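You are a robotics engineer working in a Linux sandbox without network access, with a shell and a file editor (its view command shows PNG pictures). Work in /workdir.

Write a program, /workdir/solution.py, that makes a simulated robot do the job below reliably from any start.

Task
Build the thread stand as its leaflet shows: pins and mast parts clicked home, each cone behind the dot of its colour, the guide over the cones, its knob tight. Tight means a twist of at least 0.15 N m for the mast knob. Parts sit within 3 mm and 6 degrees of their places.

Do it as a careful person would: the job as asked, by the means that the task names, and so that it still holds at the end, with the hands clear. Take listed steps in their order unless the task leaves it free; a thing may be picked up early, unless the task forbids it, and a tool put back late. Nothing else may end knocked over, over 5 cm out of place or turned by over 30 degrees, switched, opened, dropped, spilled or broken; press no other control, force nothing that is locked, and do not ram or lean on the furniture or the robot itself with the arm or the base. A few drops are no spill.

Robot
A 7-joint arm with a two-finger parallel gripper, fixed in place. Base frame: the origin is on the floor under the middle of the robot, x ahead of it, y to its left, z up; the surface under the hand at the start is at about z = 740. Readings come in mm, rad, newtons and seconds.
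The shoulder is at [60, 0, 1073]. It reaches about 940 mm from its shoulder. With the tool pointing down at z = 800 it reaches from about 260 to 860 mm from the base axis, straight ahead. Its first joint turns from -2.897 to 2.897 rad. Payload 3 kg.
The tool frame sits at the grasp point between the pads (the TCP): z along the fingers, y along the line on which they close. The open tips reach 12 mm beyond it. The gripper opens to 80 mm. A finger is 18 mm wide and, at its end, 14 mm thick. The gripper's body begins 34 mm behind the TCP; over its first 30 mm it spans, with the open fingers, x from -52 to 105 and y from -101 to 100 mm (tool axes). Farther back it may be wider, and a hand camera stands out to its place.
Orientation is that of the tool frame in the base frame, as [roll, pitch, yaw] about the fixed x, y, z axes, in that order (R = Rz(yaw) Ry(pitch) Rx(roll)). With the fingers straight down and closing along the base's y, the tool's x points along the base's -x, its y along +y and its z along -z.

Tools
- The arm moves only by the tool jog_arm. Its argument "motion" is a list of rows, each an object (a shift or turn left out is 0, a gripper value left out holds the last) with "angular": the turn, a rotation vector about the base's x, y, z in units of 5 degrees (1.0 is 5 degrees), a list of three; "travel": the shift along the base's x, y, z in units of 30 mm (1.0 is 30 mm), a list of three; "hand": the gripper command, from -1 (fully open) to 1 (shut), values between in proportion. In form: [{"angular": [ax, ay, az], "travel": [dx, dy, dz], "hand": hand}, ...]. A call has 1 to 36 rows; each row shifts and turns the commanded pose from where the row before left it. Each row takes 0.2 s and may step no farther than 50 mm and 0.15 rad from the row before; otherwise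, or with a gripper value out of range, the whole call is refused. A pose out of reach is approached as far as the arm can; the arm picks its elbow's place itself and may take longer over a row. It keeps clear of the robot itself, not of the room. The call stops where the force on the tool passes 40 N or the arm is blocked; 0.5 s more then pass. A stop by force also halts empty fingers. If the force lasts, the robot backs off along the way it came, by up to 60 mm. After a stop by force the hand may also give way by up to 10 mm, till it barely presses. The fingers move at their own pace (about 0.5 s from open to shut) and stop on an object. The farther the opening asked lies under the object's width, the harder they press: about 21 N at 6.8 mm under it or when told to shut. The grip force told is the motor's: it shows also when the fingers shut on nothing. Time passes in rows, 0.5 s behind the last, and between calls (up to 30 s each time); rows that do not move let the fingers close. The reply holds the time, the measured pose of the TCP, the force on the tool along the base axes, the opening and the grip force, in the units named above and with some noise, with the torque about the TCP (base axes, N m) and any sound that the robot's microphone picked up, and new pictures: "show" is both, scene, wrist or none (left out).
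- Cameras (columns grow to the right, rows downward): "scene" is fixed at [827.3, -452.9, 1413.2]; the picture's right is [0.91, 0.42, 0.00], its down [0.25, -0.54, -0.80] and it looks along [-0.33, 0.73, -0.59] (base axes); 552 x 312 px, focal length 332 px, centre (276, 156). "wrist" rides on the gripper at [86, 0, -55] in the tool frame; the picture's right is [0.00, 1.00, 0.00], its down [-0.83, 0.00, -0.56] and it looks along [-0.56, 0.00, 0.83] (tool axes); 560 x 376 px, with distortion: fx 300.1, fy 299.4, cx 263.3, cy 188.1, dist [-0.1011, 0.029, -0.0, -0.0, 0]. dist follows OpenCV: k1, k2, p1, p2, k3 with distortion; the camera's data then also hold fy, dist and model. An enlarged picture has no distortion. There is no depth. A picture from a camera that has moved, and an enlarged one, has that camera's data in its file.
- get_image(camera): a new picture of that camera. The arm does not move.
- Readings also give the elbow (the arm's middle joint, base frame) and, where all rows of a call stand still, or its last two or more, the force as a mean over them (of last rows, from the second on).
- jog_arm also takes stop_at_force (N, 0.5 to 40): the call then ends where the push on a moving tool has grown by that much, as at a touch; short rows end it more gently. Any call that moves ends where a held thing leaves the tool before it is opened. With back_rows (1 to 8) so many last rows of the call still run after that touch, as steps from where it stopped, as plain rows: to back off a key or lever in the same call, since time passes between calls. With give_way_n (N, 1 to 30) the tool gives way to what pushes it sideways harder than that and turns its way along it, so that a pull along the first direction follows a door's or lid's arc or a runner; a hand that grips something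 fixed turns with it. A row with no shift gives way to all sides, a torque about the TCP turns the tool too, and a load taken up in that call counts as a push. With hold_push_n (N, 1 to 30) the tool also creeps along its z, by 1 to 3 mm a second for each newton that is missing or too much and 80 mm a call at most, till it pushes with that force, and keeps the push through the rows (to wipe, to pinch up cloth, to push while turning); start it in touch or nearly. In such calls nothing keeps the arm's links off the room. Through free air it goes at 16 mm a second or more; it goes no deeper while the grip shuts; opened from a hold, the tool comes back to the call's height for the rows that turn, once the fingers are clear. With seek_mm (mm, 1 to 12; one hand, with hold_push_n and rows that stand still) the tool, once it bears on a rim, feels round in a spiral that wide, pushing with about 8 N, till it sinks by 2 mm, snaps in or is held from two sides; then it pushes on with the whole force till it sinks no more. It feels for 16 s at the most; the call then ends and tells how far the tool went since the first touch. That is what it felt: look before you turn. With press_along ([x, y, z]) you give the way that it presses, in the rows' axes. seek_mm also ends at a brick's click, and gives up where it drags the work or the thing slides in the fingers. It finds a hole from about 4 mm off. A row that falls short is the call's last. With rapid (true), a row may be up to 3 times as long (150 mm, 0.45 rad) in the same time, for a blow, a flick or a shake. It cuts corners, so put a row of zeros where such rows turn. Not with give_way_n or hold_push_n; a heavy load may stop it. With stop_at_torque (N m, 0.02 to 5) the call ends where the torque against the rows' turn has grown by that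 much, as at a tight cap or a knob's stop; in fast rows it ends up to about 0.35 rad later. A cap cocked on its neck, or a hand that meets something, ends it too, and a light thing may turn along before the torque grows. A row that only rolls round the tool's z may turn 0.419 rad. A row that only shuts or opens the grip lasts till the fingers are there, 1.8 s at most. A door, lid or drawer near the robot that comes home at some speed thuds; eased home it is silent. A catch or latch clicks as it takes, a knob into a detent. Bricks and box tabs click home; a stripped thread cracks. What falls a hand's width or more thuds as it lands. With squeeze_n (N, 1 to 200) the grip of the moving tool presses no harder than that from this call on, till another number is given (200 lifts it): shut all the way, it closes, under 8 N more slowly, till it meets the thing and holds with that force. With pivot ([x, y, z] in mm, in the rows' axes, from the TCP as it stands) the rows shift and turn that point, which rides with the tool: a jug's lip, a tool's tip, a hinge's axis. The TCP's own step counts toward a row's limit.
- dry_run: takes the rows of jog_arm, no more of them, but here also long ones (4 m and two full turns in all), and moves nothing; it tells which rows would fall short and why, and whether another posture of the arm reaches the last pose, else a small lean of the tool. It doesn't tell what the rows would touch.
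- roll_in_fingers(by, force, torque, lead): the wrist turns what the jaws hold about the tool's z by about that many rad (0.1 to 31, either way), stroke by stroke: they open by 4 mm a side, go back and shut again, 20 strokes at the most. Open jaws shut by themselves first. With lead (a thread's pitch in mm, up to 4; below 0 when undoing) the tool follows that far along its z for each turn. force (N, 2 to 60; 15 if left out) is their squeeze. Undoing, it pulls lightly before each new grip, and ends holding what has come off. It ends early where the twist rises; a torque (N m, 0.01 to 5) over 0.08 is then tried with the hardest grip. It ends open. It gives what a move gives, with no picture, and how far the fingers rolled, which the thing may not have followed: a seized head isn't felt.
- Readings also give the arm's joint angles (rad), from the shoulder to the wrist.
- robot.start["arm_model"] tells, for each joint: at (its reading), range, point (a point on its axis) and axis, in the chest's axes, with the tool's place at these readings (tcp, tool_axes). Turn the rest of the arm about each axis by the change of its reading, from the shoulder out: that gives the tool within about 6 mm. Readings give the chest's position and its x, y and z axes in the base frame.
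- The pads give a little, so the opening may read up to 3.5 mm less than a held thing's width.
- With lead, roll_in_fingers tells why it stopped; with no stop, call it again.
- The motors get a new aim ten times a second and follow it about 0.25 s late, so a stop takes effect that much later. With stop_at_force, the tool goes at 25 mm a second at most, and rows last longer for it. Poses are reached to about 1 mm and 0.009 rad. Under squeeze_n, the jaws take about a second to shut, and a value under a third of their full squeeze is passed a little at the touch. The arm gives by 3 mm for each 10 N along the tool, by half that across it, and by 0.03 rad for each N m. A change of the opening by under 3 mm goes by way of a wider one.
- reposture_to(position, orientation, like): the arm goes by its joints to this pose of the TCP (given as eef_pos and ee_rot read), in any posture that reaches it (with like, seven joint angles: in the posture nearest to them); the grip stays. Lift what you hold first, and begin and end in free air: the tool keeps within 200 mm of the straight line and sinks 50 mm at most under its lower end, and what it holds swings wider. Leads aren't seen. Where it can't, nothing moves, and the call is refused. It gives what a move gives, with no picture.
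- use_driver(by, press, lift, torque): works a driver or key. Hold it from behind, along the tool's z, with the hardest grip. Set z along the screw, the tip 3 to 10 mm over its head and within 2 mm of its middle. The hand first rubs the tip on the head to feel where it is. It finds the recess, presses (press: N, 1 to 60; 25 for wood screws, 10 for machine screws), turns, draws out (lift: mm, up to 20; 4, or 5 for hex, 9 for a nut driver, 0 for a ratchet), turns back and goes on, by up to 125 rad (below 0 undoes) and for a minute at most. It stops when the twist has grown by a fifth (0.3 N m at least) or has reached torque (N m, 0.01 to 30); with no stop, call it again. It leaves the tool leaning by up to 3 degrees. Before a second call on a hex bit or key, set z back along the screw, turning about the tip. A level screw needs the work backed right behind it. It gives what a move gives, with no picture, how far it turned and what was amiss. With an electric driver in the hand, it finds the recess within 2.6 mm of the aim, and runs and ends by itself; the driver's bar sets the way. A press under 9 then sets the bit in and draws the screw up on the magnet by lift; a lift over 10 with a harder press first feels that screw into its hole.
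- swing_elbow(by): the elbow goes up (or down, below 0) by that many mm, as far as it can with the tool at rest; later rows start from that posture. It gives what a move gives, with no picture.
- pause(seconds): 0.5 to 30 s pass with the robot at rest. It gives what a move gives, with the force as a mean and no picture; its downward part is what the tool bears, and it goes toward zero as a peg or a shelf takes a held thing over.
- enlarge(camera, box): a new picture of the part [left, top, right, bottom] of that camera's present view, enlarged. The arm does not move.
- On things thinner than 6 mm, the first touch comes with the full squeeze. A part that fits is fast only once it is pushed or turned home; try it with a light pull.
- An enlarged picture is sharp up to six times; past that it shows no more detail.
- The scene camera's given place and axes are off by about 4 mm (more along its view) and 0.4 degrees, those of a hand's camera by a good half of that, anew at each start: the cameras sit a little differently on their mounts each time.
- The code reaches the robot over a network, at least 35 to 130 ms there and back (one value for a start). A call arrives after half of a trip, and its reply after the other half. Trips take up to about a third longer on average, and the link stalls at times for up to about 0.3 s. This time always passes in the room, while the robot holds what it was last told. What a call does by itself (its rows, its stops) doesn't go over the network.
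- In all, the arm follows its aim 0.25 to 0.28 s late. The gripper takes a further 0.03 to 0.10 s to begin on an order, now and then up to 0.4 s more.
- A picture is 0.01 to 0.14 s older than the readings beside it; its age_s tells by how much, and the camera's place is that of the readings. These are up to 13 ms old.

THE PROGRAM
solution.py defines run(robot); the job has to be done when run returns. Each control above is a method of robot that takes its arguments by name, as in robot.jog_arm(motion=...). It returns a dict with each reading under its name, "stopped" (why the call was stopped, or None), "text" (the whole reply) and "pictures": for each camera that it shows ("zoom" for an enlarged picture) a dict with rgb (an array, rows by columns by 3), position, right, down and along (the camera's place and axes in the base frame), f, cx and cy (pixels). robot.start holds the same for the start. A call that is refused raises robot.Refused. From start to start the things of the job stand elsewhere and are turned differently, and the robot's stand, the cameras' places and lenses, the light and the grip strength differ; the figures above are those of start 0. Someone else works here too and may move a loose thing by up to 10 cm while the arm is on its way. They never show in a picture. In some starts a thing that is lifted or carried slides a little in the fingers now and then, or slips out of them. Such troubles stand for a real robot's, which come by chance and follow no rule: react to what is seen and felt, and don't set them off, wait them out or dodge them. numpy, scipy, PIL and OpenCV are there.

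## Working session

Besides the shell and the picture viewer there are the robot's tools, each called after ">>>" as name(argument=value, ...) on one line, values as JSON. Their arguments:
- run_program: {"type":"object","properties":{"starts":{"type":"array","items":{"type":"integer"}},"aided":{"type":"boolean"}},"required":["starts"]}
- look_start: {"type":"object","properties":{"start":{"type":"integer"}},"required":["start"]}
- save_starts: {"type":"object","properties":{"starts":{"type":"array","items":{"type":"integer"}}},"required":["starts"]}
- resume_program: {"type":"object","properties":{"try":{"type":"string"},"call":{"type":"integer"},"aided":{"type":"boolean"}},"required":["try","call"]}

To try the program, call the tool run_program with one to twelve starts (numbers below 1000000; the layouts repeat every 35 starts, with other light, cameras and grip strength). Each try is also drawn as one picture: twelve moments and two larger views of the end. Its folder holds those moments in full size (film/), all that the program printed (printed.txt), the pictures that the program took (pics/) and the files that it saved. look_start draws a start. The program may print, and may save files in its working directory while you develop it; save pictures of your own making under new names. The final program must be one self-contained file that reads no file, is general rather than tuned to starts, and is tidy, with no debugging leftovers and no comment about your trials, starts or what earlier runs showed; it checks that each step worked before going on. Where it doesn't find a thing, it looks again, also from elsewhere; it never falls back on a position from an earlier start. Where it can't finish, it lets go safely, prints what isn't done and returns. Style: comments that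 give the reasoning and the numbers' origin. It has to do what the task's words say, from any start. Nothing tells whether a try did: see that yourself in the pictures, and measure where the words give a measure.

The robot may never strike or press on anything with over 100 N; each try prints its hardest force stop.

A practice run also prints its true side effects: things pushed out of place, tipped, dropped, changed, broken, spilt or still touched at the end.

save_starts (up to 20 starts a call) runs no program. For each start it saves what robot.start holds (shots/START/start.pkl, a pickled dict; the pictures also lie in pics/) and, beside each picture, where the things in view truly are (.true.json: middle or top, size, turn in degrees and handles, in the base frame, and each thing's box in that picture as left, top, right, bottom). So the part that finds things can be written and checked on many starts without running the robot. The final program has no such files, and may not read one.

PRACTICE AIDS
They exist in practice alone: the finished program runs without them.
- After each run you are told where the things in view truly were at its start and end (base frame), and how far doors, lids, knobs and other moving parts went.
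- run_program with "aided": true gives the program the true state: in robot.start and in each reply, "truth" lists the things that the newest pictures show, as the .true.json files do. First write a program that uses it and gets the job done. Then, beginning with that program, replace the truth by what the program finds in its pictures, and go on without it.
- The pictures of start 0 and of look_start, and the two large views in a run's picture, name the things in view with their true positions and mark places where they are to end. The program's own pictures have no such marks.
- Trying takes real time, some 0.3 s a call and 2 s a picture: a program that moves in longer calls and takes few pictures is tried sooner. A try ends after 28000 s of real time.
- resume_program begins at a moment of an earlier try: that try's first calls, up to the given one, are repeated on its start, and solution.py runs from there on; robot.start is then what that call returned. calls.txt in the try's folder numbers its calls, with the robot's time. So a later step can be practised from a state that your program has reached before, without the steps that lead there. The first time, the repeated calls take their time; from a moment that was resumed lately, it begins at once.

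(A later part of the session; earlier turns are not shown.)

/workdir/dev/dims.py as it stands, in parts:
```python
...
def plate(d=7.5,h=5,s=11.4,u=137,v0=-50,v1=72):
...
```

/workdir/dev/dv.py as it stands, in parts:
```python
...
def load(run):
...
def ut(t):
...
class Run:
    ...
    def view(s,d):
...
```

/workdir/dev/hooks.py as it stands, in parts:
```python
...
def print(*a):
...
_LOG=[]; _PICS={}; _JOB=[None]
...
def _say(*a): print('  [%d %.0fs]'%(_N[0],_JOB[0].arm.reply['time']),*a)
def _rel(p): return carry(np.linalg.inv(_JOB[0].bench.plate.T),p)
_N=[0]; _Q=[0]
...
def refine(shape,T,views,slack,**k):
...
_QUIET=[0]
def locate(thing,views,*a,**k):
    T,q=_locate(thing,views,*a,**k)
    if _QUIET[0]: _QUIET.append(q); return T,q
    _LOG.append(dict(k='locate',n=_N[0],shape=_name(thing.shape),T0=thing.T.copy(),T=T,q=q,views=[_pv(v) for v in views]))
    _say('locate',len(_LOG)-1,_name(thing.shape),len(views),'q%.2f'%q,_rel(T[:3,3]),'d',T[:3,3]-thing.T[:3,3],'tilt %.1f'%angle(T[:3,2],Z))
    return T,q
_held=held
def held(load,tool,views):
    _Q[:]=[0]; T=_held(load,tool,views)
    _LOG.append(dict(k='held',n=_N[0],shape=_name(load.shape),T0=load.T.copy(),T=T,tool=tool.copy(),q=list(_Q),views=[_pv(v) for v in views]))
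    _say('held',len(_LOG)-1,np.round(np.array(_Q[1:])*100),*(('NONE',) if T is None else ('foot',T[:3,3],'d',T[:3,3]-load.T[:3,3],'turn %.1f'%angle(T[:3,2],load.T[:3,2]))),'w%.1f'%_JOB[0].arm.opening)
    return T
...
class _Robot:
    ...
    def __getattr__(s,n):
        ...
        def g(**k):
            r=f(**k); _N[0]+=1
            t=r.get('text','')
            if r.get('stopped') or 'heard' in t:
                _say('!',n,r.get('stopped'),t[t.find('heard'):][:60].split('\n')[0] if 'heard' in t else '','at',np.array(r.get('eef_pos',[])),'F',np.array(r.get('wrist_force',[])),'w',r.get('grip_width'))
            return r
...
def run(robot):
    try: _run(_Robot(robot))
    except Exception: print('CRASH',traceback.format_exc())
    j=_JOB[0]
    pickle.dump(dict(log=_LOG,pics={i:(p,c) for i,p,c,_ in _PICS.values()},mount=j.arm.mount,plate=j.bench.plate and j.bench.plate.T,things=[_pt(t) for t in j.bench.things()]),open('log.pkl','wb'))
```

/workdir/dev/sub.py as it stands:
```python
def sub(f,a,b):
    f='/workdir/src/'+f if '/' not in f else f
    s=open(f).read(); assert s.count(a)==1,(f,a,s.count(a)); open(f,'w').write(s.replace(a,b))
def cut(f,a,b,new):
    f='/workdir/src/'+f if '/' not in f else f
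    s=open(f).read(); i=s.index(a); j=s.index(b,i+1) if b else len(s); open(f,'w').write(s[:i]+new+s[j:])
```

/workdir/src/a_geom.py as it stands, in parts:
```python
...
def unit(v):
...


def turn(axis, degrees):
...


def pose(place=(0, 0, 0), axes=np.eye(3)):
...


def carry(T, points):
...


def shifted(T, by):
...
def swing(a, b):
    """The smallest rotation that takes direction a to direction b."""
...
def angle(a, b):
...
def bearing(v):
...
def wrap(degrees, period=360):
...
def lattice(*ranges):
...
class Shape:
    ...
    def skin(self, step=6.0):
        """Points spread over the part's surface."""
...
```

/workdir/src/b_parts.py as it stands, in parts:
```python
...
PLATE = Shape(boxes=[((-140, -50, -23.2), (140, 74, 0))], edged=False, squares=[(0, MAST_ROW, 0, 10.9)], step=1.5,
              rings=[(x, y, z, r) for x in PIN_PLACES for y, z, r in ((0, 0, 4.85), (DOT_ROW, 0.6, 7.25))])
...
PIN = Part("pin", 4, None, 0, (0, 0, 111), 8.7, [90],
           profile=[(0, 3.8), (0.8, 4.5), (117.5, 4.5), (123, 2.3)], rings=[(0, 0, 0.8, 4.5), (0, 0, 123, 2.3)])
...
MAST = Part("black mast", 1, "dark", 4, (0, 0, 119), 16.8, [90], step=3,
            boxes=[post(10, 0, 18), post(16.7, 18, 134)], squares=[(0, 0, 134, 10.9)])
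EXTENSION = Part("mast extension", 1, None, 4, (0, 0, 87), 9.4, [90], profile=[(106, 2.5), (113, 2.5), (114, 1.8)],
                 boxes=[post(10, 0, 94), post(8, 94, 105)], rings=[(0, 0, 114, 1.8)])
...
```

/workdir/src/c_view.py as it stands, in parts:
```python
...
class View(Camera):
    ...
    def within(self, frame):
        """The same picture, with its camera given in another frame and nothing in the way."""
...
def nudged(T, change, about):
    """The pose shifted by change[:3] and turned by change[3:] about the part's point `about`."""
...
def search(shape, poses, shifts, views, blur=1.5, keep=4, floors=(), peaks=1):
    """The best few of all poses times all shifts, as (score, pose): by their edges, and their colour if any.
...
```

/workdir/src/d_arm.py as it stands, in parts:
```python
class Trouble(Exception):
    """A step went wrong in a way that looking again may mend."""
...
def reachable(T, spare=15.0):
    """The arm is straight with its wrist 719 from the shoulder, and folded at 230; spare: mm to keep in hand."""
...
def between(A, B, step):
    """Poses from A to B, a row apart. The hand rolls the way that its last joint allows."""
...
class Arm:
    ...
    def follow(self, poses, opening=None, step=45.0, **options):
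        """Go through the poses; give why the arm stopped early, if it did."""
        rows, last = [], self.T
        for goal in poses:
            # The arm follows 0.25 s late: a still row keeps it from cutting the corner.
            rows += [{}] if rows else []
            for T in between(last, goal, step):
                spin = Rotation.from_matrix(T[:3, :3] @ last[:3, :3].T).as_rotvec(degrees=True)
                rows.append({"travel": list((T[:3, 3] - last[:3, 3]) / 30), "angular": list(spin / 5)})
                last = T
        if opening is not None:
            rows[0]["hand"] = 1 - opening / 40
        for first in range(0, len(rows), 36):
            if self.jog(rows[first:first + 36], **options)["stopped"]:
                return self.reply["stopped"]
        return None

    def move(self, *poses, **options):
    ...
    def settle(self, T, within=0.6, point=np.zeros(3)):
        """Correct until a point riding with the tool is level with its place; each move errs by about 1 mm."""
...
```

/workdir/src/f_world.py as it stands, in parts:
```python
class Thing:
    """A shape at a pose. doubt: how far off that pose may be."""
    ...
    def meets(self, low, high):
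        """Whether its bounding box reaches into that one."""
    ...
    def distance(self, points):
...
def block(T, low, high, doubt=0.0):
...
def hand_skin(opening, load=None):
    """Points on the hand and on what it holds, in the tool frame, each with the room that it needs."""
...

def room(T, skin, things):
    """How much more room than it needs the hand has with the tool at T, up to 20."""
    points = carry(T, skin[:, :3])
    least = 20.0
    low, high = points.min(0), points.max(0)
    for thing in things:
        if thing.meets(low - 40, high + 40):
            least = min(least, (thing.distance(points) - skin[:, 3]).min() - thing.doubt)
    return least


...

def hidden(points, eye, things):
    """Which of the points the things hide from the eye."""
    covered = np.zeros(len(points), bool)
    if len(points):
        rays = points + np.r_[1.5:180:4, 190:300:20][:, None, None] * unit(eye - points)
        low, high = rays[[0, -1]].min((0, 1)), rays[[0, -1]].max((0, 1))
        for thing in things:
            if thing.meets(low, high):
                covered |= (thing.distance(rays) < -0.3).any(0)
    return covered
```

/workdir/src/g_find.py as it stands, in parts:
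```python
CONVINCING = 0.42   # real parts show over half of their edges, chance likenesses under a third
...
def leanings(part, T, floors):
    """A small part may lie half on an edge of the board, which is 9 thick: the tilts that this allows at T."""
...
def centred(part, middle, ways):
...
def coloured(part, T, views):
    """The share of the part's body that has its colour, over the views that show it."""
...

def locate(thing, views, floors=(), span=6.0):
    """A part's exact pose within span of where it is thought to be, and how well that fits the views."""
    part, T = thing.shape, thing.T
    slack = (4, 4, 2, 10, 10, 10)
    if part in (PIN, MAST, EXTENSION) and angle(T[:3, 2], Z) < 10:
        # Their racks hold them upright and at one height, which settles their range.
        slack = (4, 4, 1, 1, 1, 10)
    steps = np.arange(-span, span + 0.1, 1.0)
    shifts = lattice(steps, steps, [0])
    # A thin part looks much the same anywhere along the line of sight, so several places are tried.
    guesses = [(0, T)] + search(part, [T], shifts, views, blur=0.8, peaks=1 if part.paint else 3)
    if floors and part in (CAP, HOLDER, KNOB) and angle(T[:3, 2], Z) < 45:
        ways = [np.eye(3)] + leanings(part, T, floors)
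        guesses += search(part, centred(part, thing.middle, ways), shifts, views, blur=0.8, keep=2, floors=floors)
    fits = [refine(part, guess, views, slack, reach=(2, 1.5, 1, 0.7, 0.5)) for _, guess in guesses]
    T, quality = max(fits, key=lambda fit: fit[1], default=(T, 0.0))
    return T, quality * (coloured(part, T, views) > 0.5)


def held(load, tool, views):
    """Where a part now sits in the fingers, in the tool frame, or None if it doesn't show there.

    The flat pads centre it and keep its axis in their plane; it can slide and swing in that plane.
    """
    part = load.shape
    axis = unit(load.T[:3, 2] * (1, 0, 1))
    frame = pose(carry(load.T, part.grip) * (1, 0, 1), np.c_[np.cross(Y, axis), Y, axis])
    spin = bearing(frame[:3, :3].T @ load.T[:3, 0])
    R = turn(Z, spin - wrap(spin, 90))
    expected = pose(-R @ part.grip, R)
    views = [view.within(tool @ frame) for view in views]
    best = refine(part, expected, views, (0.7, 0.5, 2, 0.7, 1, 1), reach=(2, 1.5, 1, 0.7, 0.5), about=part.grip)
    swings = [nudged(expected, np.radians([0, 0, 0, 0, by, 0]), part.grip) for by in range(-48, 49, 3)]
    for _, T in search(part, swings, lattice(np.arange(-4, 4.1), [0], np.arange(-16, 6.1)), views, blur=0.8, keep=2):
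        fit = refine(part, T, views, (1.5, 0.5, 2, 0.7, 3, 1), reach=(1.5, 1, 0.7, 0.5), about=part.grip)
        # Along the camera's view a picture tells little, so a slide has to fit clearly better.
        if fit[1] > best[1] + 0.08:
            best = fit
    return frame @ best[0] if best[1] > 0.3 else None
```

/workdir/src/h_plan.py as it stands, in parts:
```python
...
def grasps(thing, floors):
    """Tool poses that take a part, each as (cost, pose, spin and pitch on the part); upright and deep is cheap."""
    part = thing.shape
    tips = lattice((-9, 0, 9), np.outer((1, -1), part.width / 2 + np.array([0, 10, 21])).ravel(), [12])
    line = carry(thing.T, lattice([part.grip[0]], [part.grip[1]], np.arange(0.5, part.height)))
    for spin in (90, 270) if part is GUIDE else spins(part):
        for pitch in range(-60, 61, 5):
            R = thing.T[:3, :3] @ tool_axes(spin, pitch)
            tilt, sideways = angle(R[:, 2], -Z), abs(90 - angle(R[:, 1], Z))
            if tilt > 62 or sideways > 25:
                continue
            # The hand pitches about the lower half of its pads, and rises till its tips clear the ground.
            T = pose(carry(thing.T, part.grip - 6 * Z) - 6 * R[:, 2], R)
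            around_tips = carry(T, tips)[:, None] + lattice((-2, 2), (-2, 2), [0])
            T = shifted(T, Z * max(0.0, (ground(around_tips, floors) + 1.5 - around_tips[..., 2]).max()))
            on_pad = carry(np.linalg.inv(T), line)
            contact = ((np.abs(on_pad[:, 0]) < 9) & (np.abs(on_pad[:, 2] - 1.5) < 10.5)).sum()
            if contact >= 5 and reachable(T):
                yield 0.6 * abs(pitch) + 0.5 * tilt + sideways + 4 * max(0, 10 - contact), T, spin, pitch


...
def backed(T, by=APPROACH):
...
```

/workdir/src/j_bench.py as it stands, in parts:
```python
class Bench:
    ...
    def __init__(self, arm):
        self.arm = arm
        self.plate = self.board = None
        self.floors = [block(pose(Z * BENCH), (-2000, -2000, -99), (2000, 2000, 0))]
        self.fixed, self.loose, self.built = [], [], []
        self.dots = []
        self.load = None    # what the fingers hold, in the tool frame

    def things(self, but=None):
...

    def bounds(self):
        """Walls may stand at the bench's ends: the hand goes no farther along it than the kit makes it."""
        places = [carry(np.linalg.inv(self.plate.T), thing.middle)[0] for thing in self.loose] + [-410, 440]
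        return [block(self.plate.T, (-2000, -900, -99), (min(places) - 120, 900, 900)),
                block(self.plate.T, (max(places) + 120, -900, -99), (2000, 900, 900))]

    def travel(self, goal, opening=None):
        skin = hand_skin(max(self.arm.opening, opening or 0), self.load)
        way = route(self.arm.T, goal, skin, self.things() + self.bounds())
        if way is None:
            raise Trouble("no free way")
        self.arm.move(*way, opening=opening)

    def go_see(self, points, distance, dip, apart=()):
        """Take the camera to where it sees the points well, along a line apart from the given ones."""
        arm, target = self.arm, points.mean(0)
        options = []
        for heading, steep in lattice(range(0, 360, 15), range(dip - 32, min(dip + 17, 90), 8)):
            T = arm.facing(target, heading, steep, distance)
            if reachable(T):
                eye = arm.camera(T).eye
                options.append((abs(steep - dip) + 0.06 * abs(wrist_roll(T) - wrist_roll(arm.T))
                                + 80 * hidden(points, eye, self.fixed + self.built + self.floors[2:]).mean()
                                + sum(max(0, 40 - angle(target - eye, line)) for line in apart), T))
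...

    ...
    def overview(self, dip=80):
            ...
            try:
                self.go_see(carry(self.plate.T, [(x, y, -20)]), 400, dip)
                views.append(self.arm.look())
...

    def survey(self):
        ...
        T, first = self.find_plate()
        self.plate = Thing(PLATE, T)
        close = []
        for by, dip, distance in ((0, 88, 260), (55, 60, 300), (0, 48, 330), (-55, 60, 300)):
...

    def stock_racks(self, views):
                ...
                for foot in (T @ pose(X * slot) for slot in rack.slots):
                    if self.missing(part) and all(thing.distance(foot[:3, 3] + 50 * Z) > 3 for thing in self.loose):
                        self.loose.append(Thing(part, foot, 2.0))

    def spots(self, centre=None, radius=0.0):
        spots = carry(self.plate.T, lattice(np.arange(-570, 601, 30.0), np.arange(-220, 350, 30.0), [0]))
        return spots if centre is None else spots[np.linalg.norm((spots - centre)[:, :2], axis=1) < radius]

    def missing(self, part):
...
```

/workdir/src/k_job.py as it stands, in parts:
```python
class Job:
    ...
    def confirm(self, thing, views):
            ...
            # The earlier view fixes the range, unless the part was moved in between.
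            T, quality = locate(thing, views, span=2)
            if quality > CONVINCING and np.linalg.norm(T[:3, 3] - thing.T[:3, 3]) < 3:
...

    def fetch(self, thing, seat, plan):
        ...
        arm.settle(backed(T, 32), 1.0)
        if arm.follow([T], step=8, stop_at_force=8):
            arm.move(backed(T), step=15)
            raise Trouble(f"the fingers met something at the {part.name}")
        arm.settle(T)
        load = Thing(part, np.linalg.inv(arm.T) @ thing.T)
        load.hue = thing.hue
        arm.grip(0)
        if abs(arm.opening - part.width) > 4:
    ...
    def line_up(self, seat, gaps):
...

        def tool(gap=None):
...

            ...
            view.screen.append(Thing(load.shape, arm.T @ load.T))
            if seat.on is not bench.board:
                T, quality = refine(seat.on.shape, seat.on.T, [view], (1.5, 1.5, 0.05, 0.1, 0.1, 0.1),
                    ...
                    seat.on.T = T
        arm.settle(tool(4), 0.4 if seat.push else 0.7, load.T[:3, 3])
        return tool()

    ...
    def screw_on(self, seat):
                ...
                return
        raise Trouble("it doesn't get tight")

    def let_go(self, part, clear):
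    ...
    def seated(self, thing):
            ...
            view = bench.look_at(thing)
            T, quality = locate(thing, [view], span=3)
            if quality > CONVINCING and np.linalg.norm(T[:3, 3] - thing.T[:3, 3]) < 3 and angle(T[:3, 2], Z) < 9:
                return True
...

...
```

```bash
cd /workdir; python3 - <<'E'
exec(open('dev/sub.py').read())
cut('f_world.py','def room(','def hidden(','''def rooms(T, skin, things):
    """For each thing, how much more room than it needs the hand has with the tool at T, up to 20."""
    points = carry(T, skin[:, :3])
    low, high = points.min(0) - 40, points.max(0) + 40
    return np.array([min(20, (thing.distance(points) - skin[:, 3]).min() - thing.doubt) if thing.meets(low, high)
                     else 20 for thing in things])


def room(T, skin, things):
    return rooms(T, skin, things).min(initial=20)


def route(start, goal, skin, things):
    """Poses that lead to the goal: straight if that is free, else over the top at the lowest free height."""
    ends = [(T[:3, 3], rooms(T, skin, things) - 1) for T in (start, goal)]

    def free(A, B, upright):
        for T in between(A, B, 15):
            # The hand may be close to a thing at either end; on its way it gains room, up to 12.
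            need = np.min([np.minimum(at_end, 1) if upright else at_end + 0.2 * np.linalg.norm(T[:3, 3] - end)
                           for end, at_end in ends], 0)
            if not reachable(T, 3) or (rooms(T, skin, things) < np.minimum(need, 12)).any():
                return False
        return True

    if free(start, goal, False):
        return [goal]
    top = max(start[2, 3], goal[2, 3])
    for z in np.arange(top, max(top + 70, 1200), 25):
        up, over = (shifted(T, Z * (z - T[2, 3])) for T in (start, goal))
        if free(up, over, False) and free(start, up, True) and free(over, goal, True):
            return [up, over, goal]
    return None


''')
sub('d_arm.py','''            # The arm follows 0.25 s late: a still row keeps it from cutting the corner.
            rows += [{}] if rows else []''','''            # The arm follows 0.25 s late: still rows keep it from cutting the corner.
            rows += [{}, {}] if rows else []''')
cut('j_bench.py','    def bounds(','    def go_see','''    def bounds(self):
        """Walls may stand at the bench's ends: the hand goes no farther along it than the kit makes it."""
        places = [carry(np.linalg.inv(self.frame), thing.middle)[0] for thing in self.loose]
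        self.extent = [min(places + self.extent), max(places + self.extent)]
        return [block(self.frame, (-2000, -900, -99), (self.extent[0] - 120, 900, 900)),
                block(self.frame, (self.extent[1] + 120, -900, -99), (2000, 900, 900))]

    def travel(self, goal, opening=None):
        way = route(self.arm.T, goal, hand_skin(max(self.arm.opening, opening or 0), self.load), self.things())
        if way is None:
            raise Trouble("no free way")
        self.arm.move(*way, opening=opening)

''')
sub('j_bench.py','''        self.plate = self.board = None
''','''        self.plate = self.board = None
        self.frame = None             # the plate's pose as first found: x runs along the bench
        self.extent = [-410, 440]     # of the board and the loose parts along it
''')
sub('j_bench.py','self.plate = Thing(PLATE, T)\n        close','self.frame = T\n        close')
sub('j_bench.py','self.go_see(carry(self.plate.T, [(x, y, -20)])','self.go_see(carry(self.frame, [(x, y, -20)])')
sub('j_bench.py','spots = carry(self.plate.T, lattice(','spots = carry(self.frame, lattice(')
sub('j_bench.py','''                    if self.missing(part) and all(thing.distance(foot[:3, 3] + 50 * Z) > 3 for thing in self.loose):
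                        self.loose.append(Thing(part, foot, 2.0))
''','''                    there = [thing for thing in self.loose if thing.distance(foot[:3, 3] + 50 * Z) < 3]
                    if there and there[0].shape is MAST:
                        there[0].T = shifted(foot, 3 * Z)   # it hangs on its shoulder
                    elif not there and self.missing(part):
                        self.loose.append(Thing(part, foot, 2.0))
''')
cut('g_find.py','def locate(',None,'''def locate(thing, views, floors=(), span=6.0):
    """A part's exact pose within span of where it is thought to be, and how well that fits the views.

    A picture says little about range, so a pose that rests level on the floors (or, without any, keeps
    its height) is preferred to a freely fitted one, which has to fit clearly better.
    """
    part, T = thing.shape, thing.T
    tilt = angle(T[:3, 2], Z)
    rest = min([0] + part.lies, key=lambda rest: abs(rest - tilt))
    level = swing(T[:3, 2], turn(Z, bearing(T[:3, 2])) @ turn(Y, rest) @ Z) @ T[:3, :3]
    if rest == 0 and part in (PIN, MAST, EXTENSION):
        floors = ()    # a rack or the stand holds it
    steps = np.arange(-span, span + 0.1, 1.0)
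    shifts = lattice(steps, steps, [0])

    def fits(guesses, slack):
        return [refine(part, guess, views, slack, reach=(2, 1.5, 1, 0.7, 0.5)) for guess in guesses]

    def best_places(ways, **options):
        return [guess for _, guess in search(part, centred(part, thing.middle, ways), shifts, views,
                                             blur=0.8, floors=floors, **options)]

    # Thin steel looks much the same anywhere along the line of sight, so several places are tried.
    guesses = best_places([level], peaks=1 if part.paint else 3) + ([] if floors else centred(part, thing.middle, [level]))
    best = max(fits(guesses, (4, 4, 0.01, 0.01, 0.01, 10)), key=lambda fit: fit[1], default=(T, 0.0))
    if floors:
        guesses = [T, best[0]] + (best_places(leanings(part, T, floors), keep=2) if rest == 0 else [])
        aslant = max(fits(guesses, (4, 4, 2, 10, 10, 10)), key=lambda fit: fit[1])
        if aslant[1] > best[1] + 0.07:
            best = aslant
    return best[0], best[1] * (coloured(part, best[0], views) > 0.5)


def held(load, tool, views):
    """Where a part now sits in the fingers, in the tool frame, or None if it doesn't show there.

    The flat pads centre it and keep its axis in their plane. In that plane it can swing, and slide along
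    its axis or under its weight. A shift along the camera's line of sight wouldn't show, so none is fitted.
    """
    part = load.shape
    axis = unit(load.T[:3, 2] * (1, 0, 1))
    frame = pose(carry(load.T, part.grip) * (1, 0, 1), np.c_[np.cross(Y, axis), Y, axis])
    spin = bearing(frame[:3, :3].T @ load.T[:3, 0])
    R = turn(Z, spin - wrap(spin, 90))
    expected = pose(-R @ part.grip, R)
    views = [view.within(tool @ frame) for view in views]
    down = unit(-(tool @ frame)[2, :3] * (1, 0, 1))
    slides = np.vstack([np.outer(np.arange(-8, 5), Z), np.outer(np.arange(1, 17), down)])
    swings = [nudged(expected, np.radians([0, 0, 0, 0, by, 0]), part.grip) for by in range(-48, 49, 2)]
    best = refine(part, expected, views, (0.01, 0.3, 2, 0.3, 0.3, 1), reach=(1.5, 1, 0.7, 0.5), about=part.grip)
    for poses, swing_slack, margin in (([expected], 0.3, 0.05), (swings, 3, 0.12)):
        for _, T in search(part, poses, slides, views, blur=0.8, keep=2, peaks=2):
            fit = refine(part, T, views, (0.01, 0.3, 2, 0.3, swing_slack, 1), reach=(1.5, 1, 0.7, 0.5), about=part.grip)
            if fit[1] > best[1] + margin:
                best = fit
    return frame @ best[0] if best[1] > 0.3 else None


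''')
sub('h_plan.py','floors) + 1.5 - around_tips','floors) + 2.0 - around_tips')
sub('k_job.py','T, quality = locate(thing, views, span=2)','T, quality = locate(thing, views, self.bench.floors, span=2)')
sub('k_job.py','''        if arm.follow([T], step=8, stop_at_force=8):
            arm.move(backed(T), step=15)
            raise Trouble(f"the fingers met something at the {part.name}")
        arm.settle(T)
''','''        if arm.follow([T], step=8, stop_at_force=8):
            if np.linalg.norm(arm.place - T[:3, 3]) > 3:
                arm.move(backed(T), step=15)
                raise Trouble(f"the fingers met something at the {part.name}")
            T = shifted(T, 2 * Z)   # the tips have touched the ground
        arm.settle(T)
''')
cut('k_job.py','            if seat.on is not bench.board:','        arm.settle(tool(4)','''            T, quality = refine(seat.on.shape, seat.on.T, [view], (0.5, 0.5, 0.05, 0.01, 0.01, 0.01),
                                reach=(1.5, 1, 0.7, 0.5))
            if quality > 0.45 and np.linalg.norm(T[:3, 3] - seat.on.T[:3, 3]) < 2:
                seat.on.T = T
''')
sub('k_job.py','''            T, quality = locate(thing, [view], span=3)
            if quality > CONVINCING and np.linalg.norm(T[:3, 3] - thing.T[:3, 3]) < 3 and angle(T[:3, 2], Z) < 9:''','''            T, quality = locate(thing, [view], span=4)
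            if quality > CONVINCING and np.linalg.norm(T[:3, 3] - thing.T[:3, 3]) < 5:''')
sub('k_job.py','''                return
        raise Trouble("it doesn't get tight")''','''                return
            if reply["stopped"]:
                raise Trouble(reply["stopped"])
        raise Trouble("it doesn't get tight")''')
sub('dev/hooks.py',"def _rel(p): return carry(np.linalg.inv(_JOB[0].bench.plate.T),p)","""def _rel(p): return carry(np.linalg.inv(_JOB[0].bench.frame),p)
_TRUTH=[]
def _true(shape,middle):
    if not _TRUTH: return None
    key={'pin':'pin','cone holder':'holder','cone':'thread cone','cap':'cap','black mast':'black mast','mast extension':'extension','guide':'guide','knob':'knob'}[shape.name]
    c=[t for n,tr in _TRUTH[-2:][::-1] if n>=_N[0]-1 for t in tr if key in t['name']]
    if not c: return None
    t=min(c,key=lambda t:round(np.linalg.norm(t['centre']-middle)/3))
    return t if np.linalg.norm(t['centre']-middle)<40 else None""")
sub('dev/hooks.py',"""'tilt %.1f'%angle(T[:3,2],Z))
    return T,q""","""'tilt %.1f'%angle(T[:3,2],Z),*_vs(thing.shape,T,np.eye(3)))
    return T,q
def _vs(shape,T,R):
    m=carry(T,shape.middle); t=_true(shape,m); _LOG[-1]['true']=t
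    return () if t is None else ('TRUE',(t['centre']-m)@R,t['tilt'])""")
sub('dev/hooks.py',"'w%.1f'%_JOB[0].arm.opening)","'w%.1f'%_JOB[0].arm.opening,*_vs(load.shape,tool@(load.T if T is None else T),tool[:3,:3]))")
sub('dev/hooks.py',"np.round(np.array(_Q[1:])*100)","'q%d/%d'%(100*_Q[1],100*max(_Q))")
sub('dev/hooks.py',"            t=r.get('text','')\n","            t=r.get('text','')\n            if r.get('truth') and n in ('enlarge','get_image'): _TRUTH.append((_N[0],r['truth']))\n")
sub('dev/hooks.py',"dict(log=_LOG,","dict(truth=_TRUTH,frame=j.bench.frame,log=_LOG,")
E
python3 dev/build.py dev/hooks.py; python3 -c "import solution"; cat > /tmp/c.py <<'E'
exec(open('/workdir/dev/dv.py').read())
for name,idx in (('013_start5',(237,238,240)),('013_start4',(36,37,39)),('013_start7',(140,182)),('012_start7',(19,32))):
    R=Run(name)
    for i in idx:
        e=R.log[i]; T0=R.log[237]['T0'] if i in (238,240) else R.log[36]['T0'] if i in(37,39) else e['T0']
        t=time.time(); T=held(Thing(globals()[e['shape']],T0),e['tool'],R.views(i)); print(name,i,T0[:3,3],None if T is None else T[:3,3],time.time()-t)
R=Run('013_start5'); fl=[ut(t) for t in R.things[:3]]; I=np.linalg.inv(R.plate)
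for i,e in enumerate(R.log):
    if e['k']=='locate' and len(e['views'])==1 and i%4==0:
        built=(I@e['T0'])[2,3]>-19
        T,q=locate(Thing(globals()[e['shape']],e['T0']),R.views(i),() if built else fl); print(i,e['shape'],'%.2f %.2f'%(e['q'],q),(I@e['T'])[:3,3],(I@T)[:3,3],round(angle(T[:3,2],Z)))
E
export OMP_NUM_THREADS=1; python3 /tmp/c.py
```

```text
013_start5 237 [-0.11  0.26 16.41] [-0.12 -0.62 13.03] 0.09964394569396973
013_start5 238 [-0.11  0.26 16.41] [-0.11 -0.53 13.46] 0.187300443649292
013_start5 240 [-0.11  0.26 16.41] [-0.13 -0.34 13.06] 0.180680513381958
013_start4 36 [ -1.09   0.08 110.17] [ -1.74   0.64 111.11] 0.1083838939666748
013_start4 37 [ -1.09   0.08 110.17] [ -1.88   0.62 111.34] 0.2770655155181885
013_start4 39 [ -1.09   0.08 110.17] [-11.4    0.51 109.78] 0.3079192638397217
013_start7 140 [ 0.89  0.22 61.56] [ 1.11 -0.16 67.89] 0.27315616607666016
013_start7 182 [-0.18 -0.07 14.8 ] [-0.27  0.68 14.48] 0.07364439964294434
012_start7 19 [ -0.33   0.55 111.77] [ -0.17  -0.14 111.94] 0.10780835151672363
012_start7 32 [ -0.02  -0.1  110.19] [ -0.43   0.38 113.36] 0.0991971492767334
92 HOLDER 0.68 0.69 [453.3  -97.81 -32.22] [453.44 -97.77 -32.57] 0
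100 CONE 0.86 0.84 [-236.16  -22.13  -22.9 ] [-236.15  -22.23  -23.27] 0
108 CONE 0.86 0.82 [-232.44  -25.11  -22.96] [-232.36  -25.3   -23.27] 0
116 CONE 0.84 0.81 [-229.49  -23.15  -22.56] [-229.58  -23.35  -23.27] 0
124 CONE 0.79 0.80 [-100.55   -0.2     5.38] [-100.48   -0.08    4.24] 0
128 CONE 0.83 0.82 [-307.27   62.92  -22.66] [-307.3    62.91  -23.17] 0
136 CONE 0.85 0.82 [-235.92   62.25  -22.89] [-235.89   62.41  -23.21] 0
144 CONE 0.84 0.83 [31.77 -1.32  5.25] [31.44 -1.5   4.2 ] 0
148 CONE 0.82 0.82 [-326.3   -22.03  -22.76] [-326.27  -22.07  -23.22] 0
156 CAP 0.70 0.70 [  24.63 -211.95  -32.79] [  24.7  -211.91  -32.72] 2
164 CAP 0.73 0.69 [-100.06    0.17   78.6 ] [-100.11   -0.16   79.24] 0
168 CAP 0.72 0.72 [-367.41  -88.28  -24.78] [-367.92  -89.24  -23.24] 0
176 CAP 0.76 0.73 [-394.2    22.98  -23.6 ] [-394.09   23.    -23.14] 0
184 CAP 0.68 0.66 [32.74  0.7  79.08] [32.57  0.73 79.2 ] 0
188 CAP 0.70 0.70 [-157.    139.3   -31.75] [-156.94  139.    -31.35] 3
196 MAST 0.89 0.85 [239.57   9.17 -20.66] [238.95   9.22 -20.73] 0
208 EXTENSION 0.70 0.73 [309.37   9.13 -23.3 ] [309.11   9.   -23.2 ] 0
220 GUIDE 0.82 0.81 [  -1.11 -105.14  -23.6 ] [  -1.21 -105.16  -23.46] 0
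232 KNOB 0.57 0.57 [-155.07 -113.2   -22.98] [-155.07 -113.2   -22.98] 10
```

```bash
cd /workdir && ls -la src dev && wc -l src/*.py && cat src/a_geom.py src/b_parts.py
```

```text
dev:
total 56
drwxr-xr-x 2 agent agent 4096 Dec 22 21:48 .
drwxr-xr-x 8 agent agent 4096 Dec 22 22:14 ..
-rw-r--r-- 1 agent agent  310 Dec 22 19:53 build.py
-rw-r--r-- 1 agent agent 1631 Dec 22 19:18 cam0.py
-rw-r--r-- 1 agent agent 2179 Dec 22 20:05 collect.py
-rw-r--r-- 1 agent agent 4449 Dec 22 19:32 dims.py
-rw-r--r-- 1 agent agent 2995 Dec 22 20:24 dv.py
-rw-r--r-- 1 agent agent 4222 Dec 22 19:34 explib.py
-rw-r--r-- 1 agent agent 5929 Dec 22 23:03 hooks.py
-rw-r--r-- 1 agent agent  746 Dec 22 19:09 mont.py
-rw-r--r-- 1 agent agent  331 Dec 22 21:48 sub.py

src:
total 96
drwxr-xr-x 2 agent agent  4096 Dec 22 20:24 .
drwxr-xr-x 8 agent agent  4096 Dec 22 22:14 ..
-rw-r--r-- 1 agent agent  6630 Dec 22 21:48 a_geom.py
-rw-r--r-- 1 agent agent  3943 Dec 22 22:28 b_parts.py
-rw-r--r-- 1 agent agent 13564 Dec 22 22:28 c_view.py
-rw-r--r-- 1 agent agent  6677 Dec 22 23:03 d_arm.py
-rw-r--r-- 1 agent agent  5425 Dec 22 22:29 e_plate.py
-rw-r--r-- 1 agent agent  3559 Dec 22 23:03 f_world.py
-rw-r--r-- 1 agent agent  7915 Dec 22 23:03 g_find.py
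-rw-r--r-- 1 agent agent  4968 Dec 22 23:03 h_plan.py
-rw-r--r-- 1 agent agent  8565 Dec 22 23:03 j_bench.py
-rw-r--r-- 1 agent agent 11478 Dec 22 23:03 k_job.py
  168 src/a_geom.py
   70 src/b_parts.py
  252 src/c_view.py
  153 src/d_arm.py
   96 src/e_plate.py
   85 src/f_world.py
  153 src/g_find.py
  103 src/h_plan.py
  160 src/j_bench.py
  252 src/k_job.py
 1492 total
import copy
import functools

import cv2
import numpy as np
from scipy.optimize import least_squares
from scipy.spatial.transform import Rotation

# Lengths are in mm, forces in N. A pose is a 4 x 4 matrix; a part's own frame
# has its origin in the middle of its foot and z up its axis.

X, Y, Z = np.eye(3)


def unit(v):
    return v / np.linalg.norm(v, axis=-1, keepdims=True)


def turn(axis, degrees):
    return Rotation.from_rotvec(unit(axis) * np.radians(degrees)).as_matrix()


def pose(place=(0, 0, 0), axes=np.eye(3)):
    T = np.eye(4)
    T[:3, :3], T[:3, 3] = axes, place
    return T


def carry(T, points):
    return np.asarray(points, float) @ T[:3, :3].T + T[:3, 3]


def shifted(T, by):
    return pose(T[:3, 3] + by, T[:3, :3])


def swing(a, b):
    """The smallest rotation that takes direction a to direction b."""
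    normal = np.cross(a, b)
    size = np.linalg.norm(normal)
    if size < 1e-9:
        return np.eye(3) if a @ b > 0 else turn(np.cross(a, X + 0.3 * Y + 0.1 * Z), 180)
    return Rotation.from_rotvec(normal / size * np.arctan2(size, a @ b)).as_matrix()


def angle(a, b):
    return np.degrees(np.arccos(np.clip(unit(a) @ unit(b), -1, 1)))


def bearing(v):
    return np.degrees(np.arctan2(v[1], v[0]))


def wrap(degrees, period=360):
    return (degrees + period / 2) % period - period / 2


def lattice(*ranges):
    return np.stack(np.meshgrid(*ranges, indexing="ij"), -1).reshape(-1, len(ranges))


def beyond(gaps):
    """Signed distance from a solid, given how far points lie outside it in square directions."""
    return np.sqrt(sum(np.maximum(gap, 0) ** 2 for gap in gaps)) + np.minimum(functools.reduce(np.maximum, gaps), 0)


def box_distance(points, low, high):
    """Signed distance from a box, below 0 inside."""
    return beyond([np.maximum(a - points[..., k], points[..., k] - b) for k, (a, b) in enumerate(zip(low, high))])


def box_skin(low, high, step):
    """Points spread over a box's faces."""
    points = lattice(*[np.linspace(a, b, int((b - a) / step) + 2) for a, b in zip(low, high)])
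    return points[box_distance(points, low, high) > -1e-6]


class Shape:
    """A part as a solid of revolution and boxes, with the edges a camera sees on it.

    profile: (z, radius) pairs up the axis; boxes: (low, high) corners, their edges used if `edged`;
    rings: (x, y, z, radius) of round edges; squares: (x, y, z, side) of square ones.
    """

    paint = None

    def __init__(self, profile=(), boxes=(), rings=(), squares=(), step=2.0, edged=True):
        self.profile = np.array(profile, float).reshape(-1, 2)
        self.boxes = np.array(boxes, float).reshape(-1, 2, 3)
        self.step = step
        lines = [np.zeros((0, 6))]
        for x, y, z, radius in rings:
            a = np.linspace(0, 2 * np.pi, max(16, int(6.3 * radius / step)), endpoint=False)
            c, s = np.cos(a), np.sin(a)
            lines.append(np.c_[x + radius * c, y + radius * s, z + 0 * a, -s, c, 0 * a])
        for x, y, z, side in squares:
            for k in range(4):
                R = turn(Z, 90 * k)
                lines.append(self._line([x, y, z] + R @ [side / 2, -side / 2, 0], R @ Y * side))
        for low, high in self.boxes if edged else ():
            for k, way in enumerate(np.diag(high - low)):
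                for corner in lattice(*[(low[i],) if i == k else (low[i], high[i]) for i in range(3)]):
                    lines.append(self._line(corner, way))
        self.creases = np.vstack(lines)
        corners = [b for b in self.boxes.reshape(-1, 3)]
        corners += [[s * r, s * r, z] for z, r in self.profile for s in (-1, 1)]
        self.low, self.high = np.min(corners, 0), np.max(corners, 0)
        self.middle = (self.low + self.high) / 2
        self.size = np.linalg.norm(self.high - self.low)
        self.height = self.high[2]

    def _line(self, start, way):
        count = max(2, int(np.linalg.norm(way) / self.step))
        along = (np.arange(count)[:, None] + 0.5) / count
        return np.c_[start + along * way, np.tile(unit(way), (count, 1))]

    def distance(self, points):
        """About the signed distance of points, given in the part's frame, from its skin."""
        best = np.full(points.shape[:-1], np.inf)
        if len(self.profile):
            z, radius = self.profile.T
            best = beyond([np.hypot(points[..., 0], points[..., 1]) - np.interp(points[..., 2], z, radius),
                           np.maximum(z[0] - points[..., 2], points[..., 2] - z[-1])])
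        for low, high in self.boxes:
            best = np.minimum(best, box_distance(points, low, high))
        return best

    def edges(self, eye):
        """Points and directions of the creases and outlines that show from the eye."""
        lines = [self.creases]
        for (z0, r0), (z1, r1) in zip(self.profile, self.profile[1:]):
            # A ray grazes a cone where the skin's normal is square to it.
            slope = (r1 - r0) / (z1 - z0)
            cosine = (r0 + slope * (eye[2] - z0)) / max(np.hypot(eye[0], eye[1]), 1e-6)
            if abs(cosine) < 1 and z1 - z0 > 2:
                for side in (-1, 1):
                    out = turn(Z, bearing(eye) + side * np.degrees(np.arccos(cosine))) @ X
                    lines.append(self._line(out * r0 + Z * z0, out * (r1 - r0) + Z * (z1 - z0)))
        lines = np.vstack(lines)
        depths = np.geomspace(1, self.size, 28)[:, None, None]
        seen = (self.distance(lines[:, :3] + depths * unit(eye - lines[:, :3])) > -0.25).all(0)
        return lines[seen, :3], lines[seen, 3:]

    def skin(self, step=6.0):
        """Points spread over the part's surface."""
        points = [self.creases[::max(1, int(step / self.step)), :3]]
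        if len(self.profile):
            for z in np.linspace(0, self.height, int(self.height / step) + 2):
                radius = np.interp(z, *self.profile.T)
                a = np.linspace(0, 2 * np.pi, max(4, int(6.3 * radius / step)), endpoint=False)
                points.append(np.c_[radius * np.cos(a), radius * np.sin(a), z + 0 * a])
        return np.vstack(points)


def post(side, z0, z1):
    return (-side / 2, -side / 2, z0), (side / 2, side / 2, z1)


def finger_boxes(opening):
    """Both fingers in the tool frame: an 18 mm wide tip 14 mm thick, then a thicker root."""
    boxes = []
    for side in (-1, 1):
        for half, inner, outer, z0, z1 in ((9, 0, 14, -9, 12), (10, 4, 21, -21, -9), (11, 6, 28, -36, -21)):
            ys = sorted([side * (opening / 2 + inner), side * (opening / 2 + outer)])
            boxes.append(((-half, ys[0], z0), (half, ys[1], z1)))
    return boxes


# The kit, as measured with the hand camera. Heights count from the bench, which the task puts at 740.
BENCH = 740.0
BOARD_TOP = BENCH + 9
PLATE_TOP = BOARD_TOP + 23.2
PIN_PLACES = (-99, -33, 33, 99)  # along the plate; its frame lies in its top, in the middle of the pin row
DOT_ROW, MAST_ROW = -38, 54      # in front of and behind the pin row

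BOARD = Shape(boxes=[((-400, -150, -9), (400, 150, 0))], step=10)
LEAFLET = Shape(boxes=[((-212, 0, 0), (212, 3, 299))], step=8)
LEAFLET_LEAN = 30
# Dots and holes place the plate better than its rim, which blurs into its side.
PLATE = Shape(boxes=[((-140, -50, -23.2), (140, 74, 0))], edged=False, squares=[(0, MAST_ROW, 0, 10.9)], step=1.5,
              rings=[(x, y, z, r) for x in PIN_PLACES for y, z, r in ((0, 0, 4.85), (DOT_ROW, 0.6, 7.25))])


class Rack(Shape):
    """A wooden block with slots along it that parts stand in."""

    paint = "wood"

    def __init__(self, length, slots):
        super().__init__(boxes=[((-length / 2, -16, 0), (length / 2, 16, 20.5))], step=3)
        self.slots = slots
        self.core = lattice(np.linspace(4 - length / 2, length / 2 - 4, 12), (-11, 11), [20])


PIN_RACK, MAST_RACK = Rack(190, (-75, -25, 25, 75)), Rack(150, (-35, 35))


class Part(Shape):
    """A kind of part.

    paint: its colour class (steel has none: it mirrors the bench); sides: in how many turns it fits,
    0 for any; grip: where the fingers take it; width: their opening there; lies: its tilts when toppled.
    """

    def __init__(self, name, count, paint, sides, grip, width, lies, **geometry):
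        super().__init__(**geometry)
        self.name, self.count, self.paint, self.sides = name, count, paint, sides
        self.grip, self.width, self.lies = np.array(grip, float), width, lies
        inside = lattice(*[np.linspace(a, b, int((b - a) / 2) + 2) for a, b in zip(self.low, self.high)])
        inside = inside[self.distance(inside) < -3]
        self.core = inside[np.linspace(0, len(inside) - 1, 40).astype(int)]
        self.hull = self.creases[::len(self.creases) // 50 + 1, :3]


PIN = Part("pin", 4, None, 0, (0, 0, 111), 8.7, [90],
           profile=[(0, 3.8), (0.8, 4.5), (117.5, 4.5), (123, 2.3)], rings=[(0, 0, 0.8, 4.5), (0, 0, 123, 2.3)])
HOLDER = Part("cone holder", 4, "dark", 0, (0, 0, 22), 29.8, [112, 180],
              profile=[(0, 24.9), (3.7, 24.9), (3.71, 16.4), (34, 12.7)],
              rings=[(0, 0, 0, 24.9), (0, 0, 3.7, 24.9), (0, 0, 3.71, 16.4), (0, 0, 34, 12.7), (0, 0, 34, 4.9)])
CONE = Part("cone", 4, "thread", 0, (0, 0, 61), 34.8, [96, 180], step=2.5,
            profile=[(0, 23), (6, 22.4), (65, 16.2), (69, 11), (75, 11)],
            rings=[(0, 0, 0, 23), (0, 0, 6, 22.4), (0, 0, 69, 11), (0, 0, 75, 11), (0, 0, 75, 8.3)])
CAP = Part("cap", 4, "white", 0, (0, 0, 13.5), 30.0, [90],
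           profile=[(0, 15.8), (12, 15.8)], rings=[(0, 0, z, r) for z in (0, 12) for r in (15.8, 5.2)])
MAST = Part("black mast", 1, "dark", 4, (0, 0, 119), 16.8, [90], step=3,
            boxes=[post(10, 0, 18), post(16.7, 18, 134)], squares=[(0, 0, 134, 10.9)])
EXTENSION = Part("mast extension", 1, None, 4, (0, 0, 87), 9.4, [90], profile=[(106, 2.5), (113, 2.5), (114, 1.8)],
                 boxes=[post(10, 0, 94), post(8, 94, 105)], rings=[(0, 0, 114, 1.8)])
# The guide's frame lies under its square hole; the bar is MAST_ROW in front of it, over the pins.
GUIDE = Part("guide", 1, "white", 1, (0, -9, 13.5), 21.4, [], step=3,
             boxes=[((-112, -62, 0), (112, -46, 14)), ((-11, -46, 0), (11, 11, 14))],
             rings=[(x, -MAST_ROW, z, 2.5) for x in PIN_PLACES for z in (0, 14)],
             squares=[(0, 0, z, 8.6) for z in (0, 14)])
KNOB = Part("knob", 1, "dark", 0, (0, 0, 14), 23.0, [90, 180], step=1.5,
            profile=[(0, 11.6), (15, 11.6), (18, 10)], rings=[(0, 0, 0, 11.6), (0, 0, 17, 10.8)])
PARTS = GUIDE, CONE, MAST, HOLDER, CAP, KNOB, PIN, EXTENSION   # those easiest to tell come first
```

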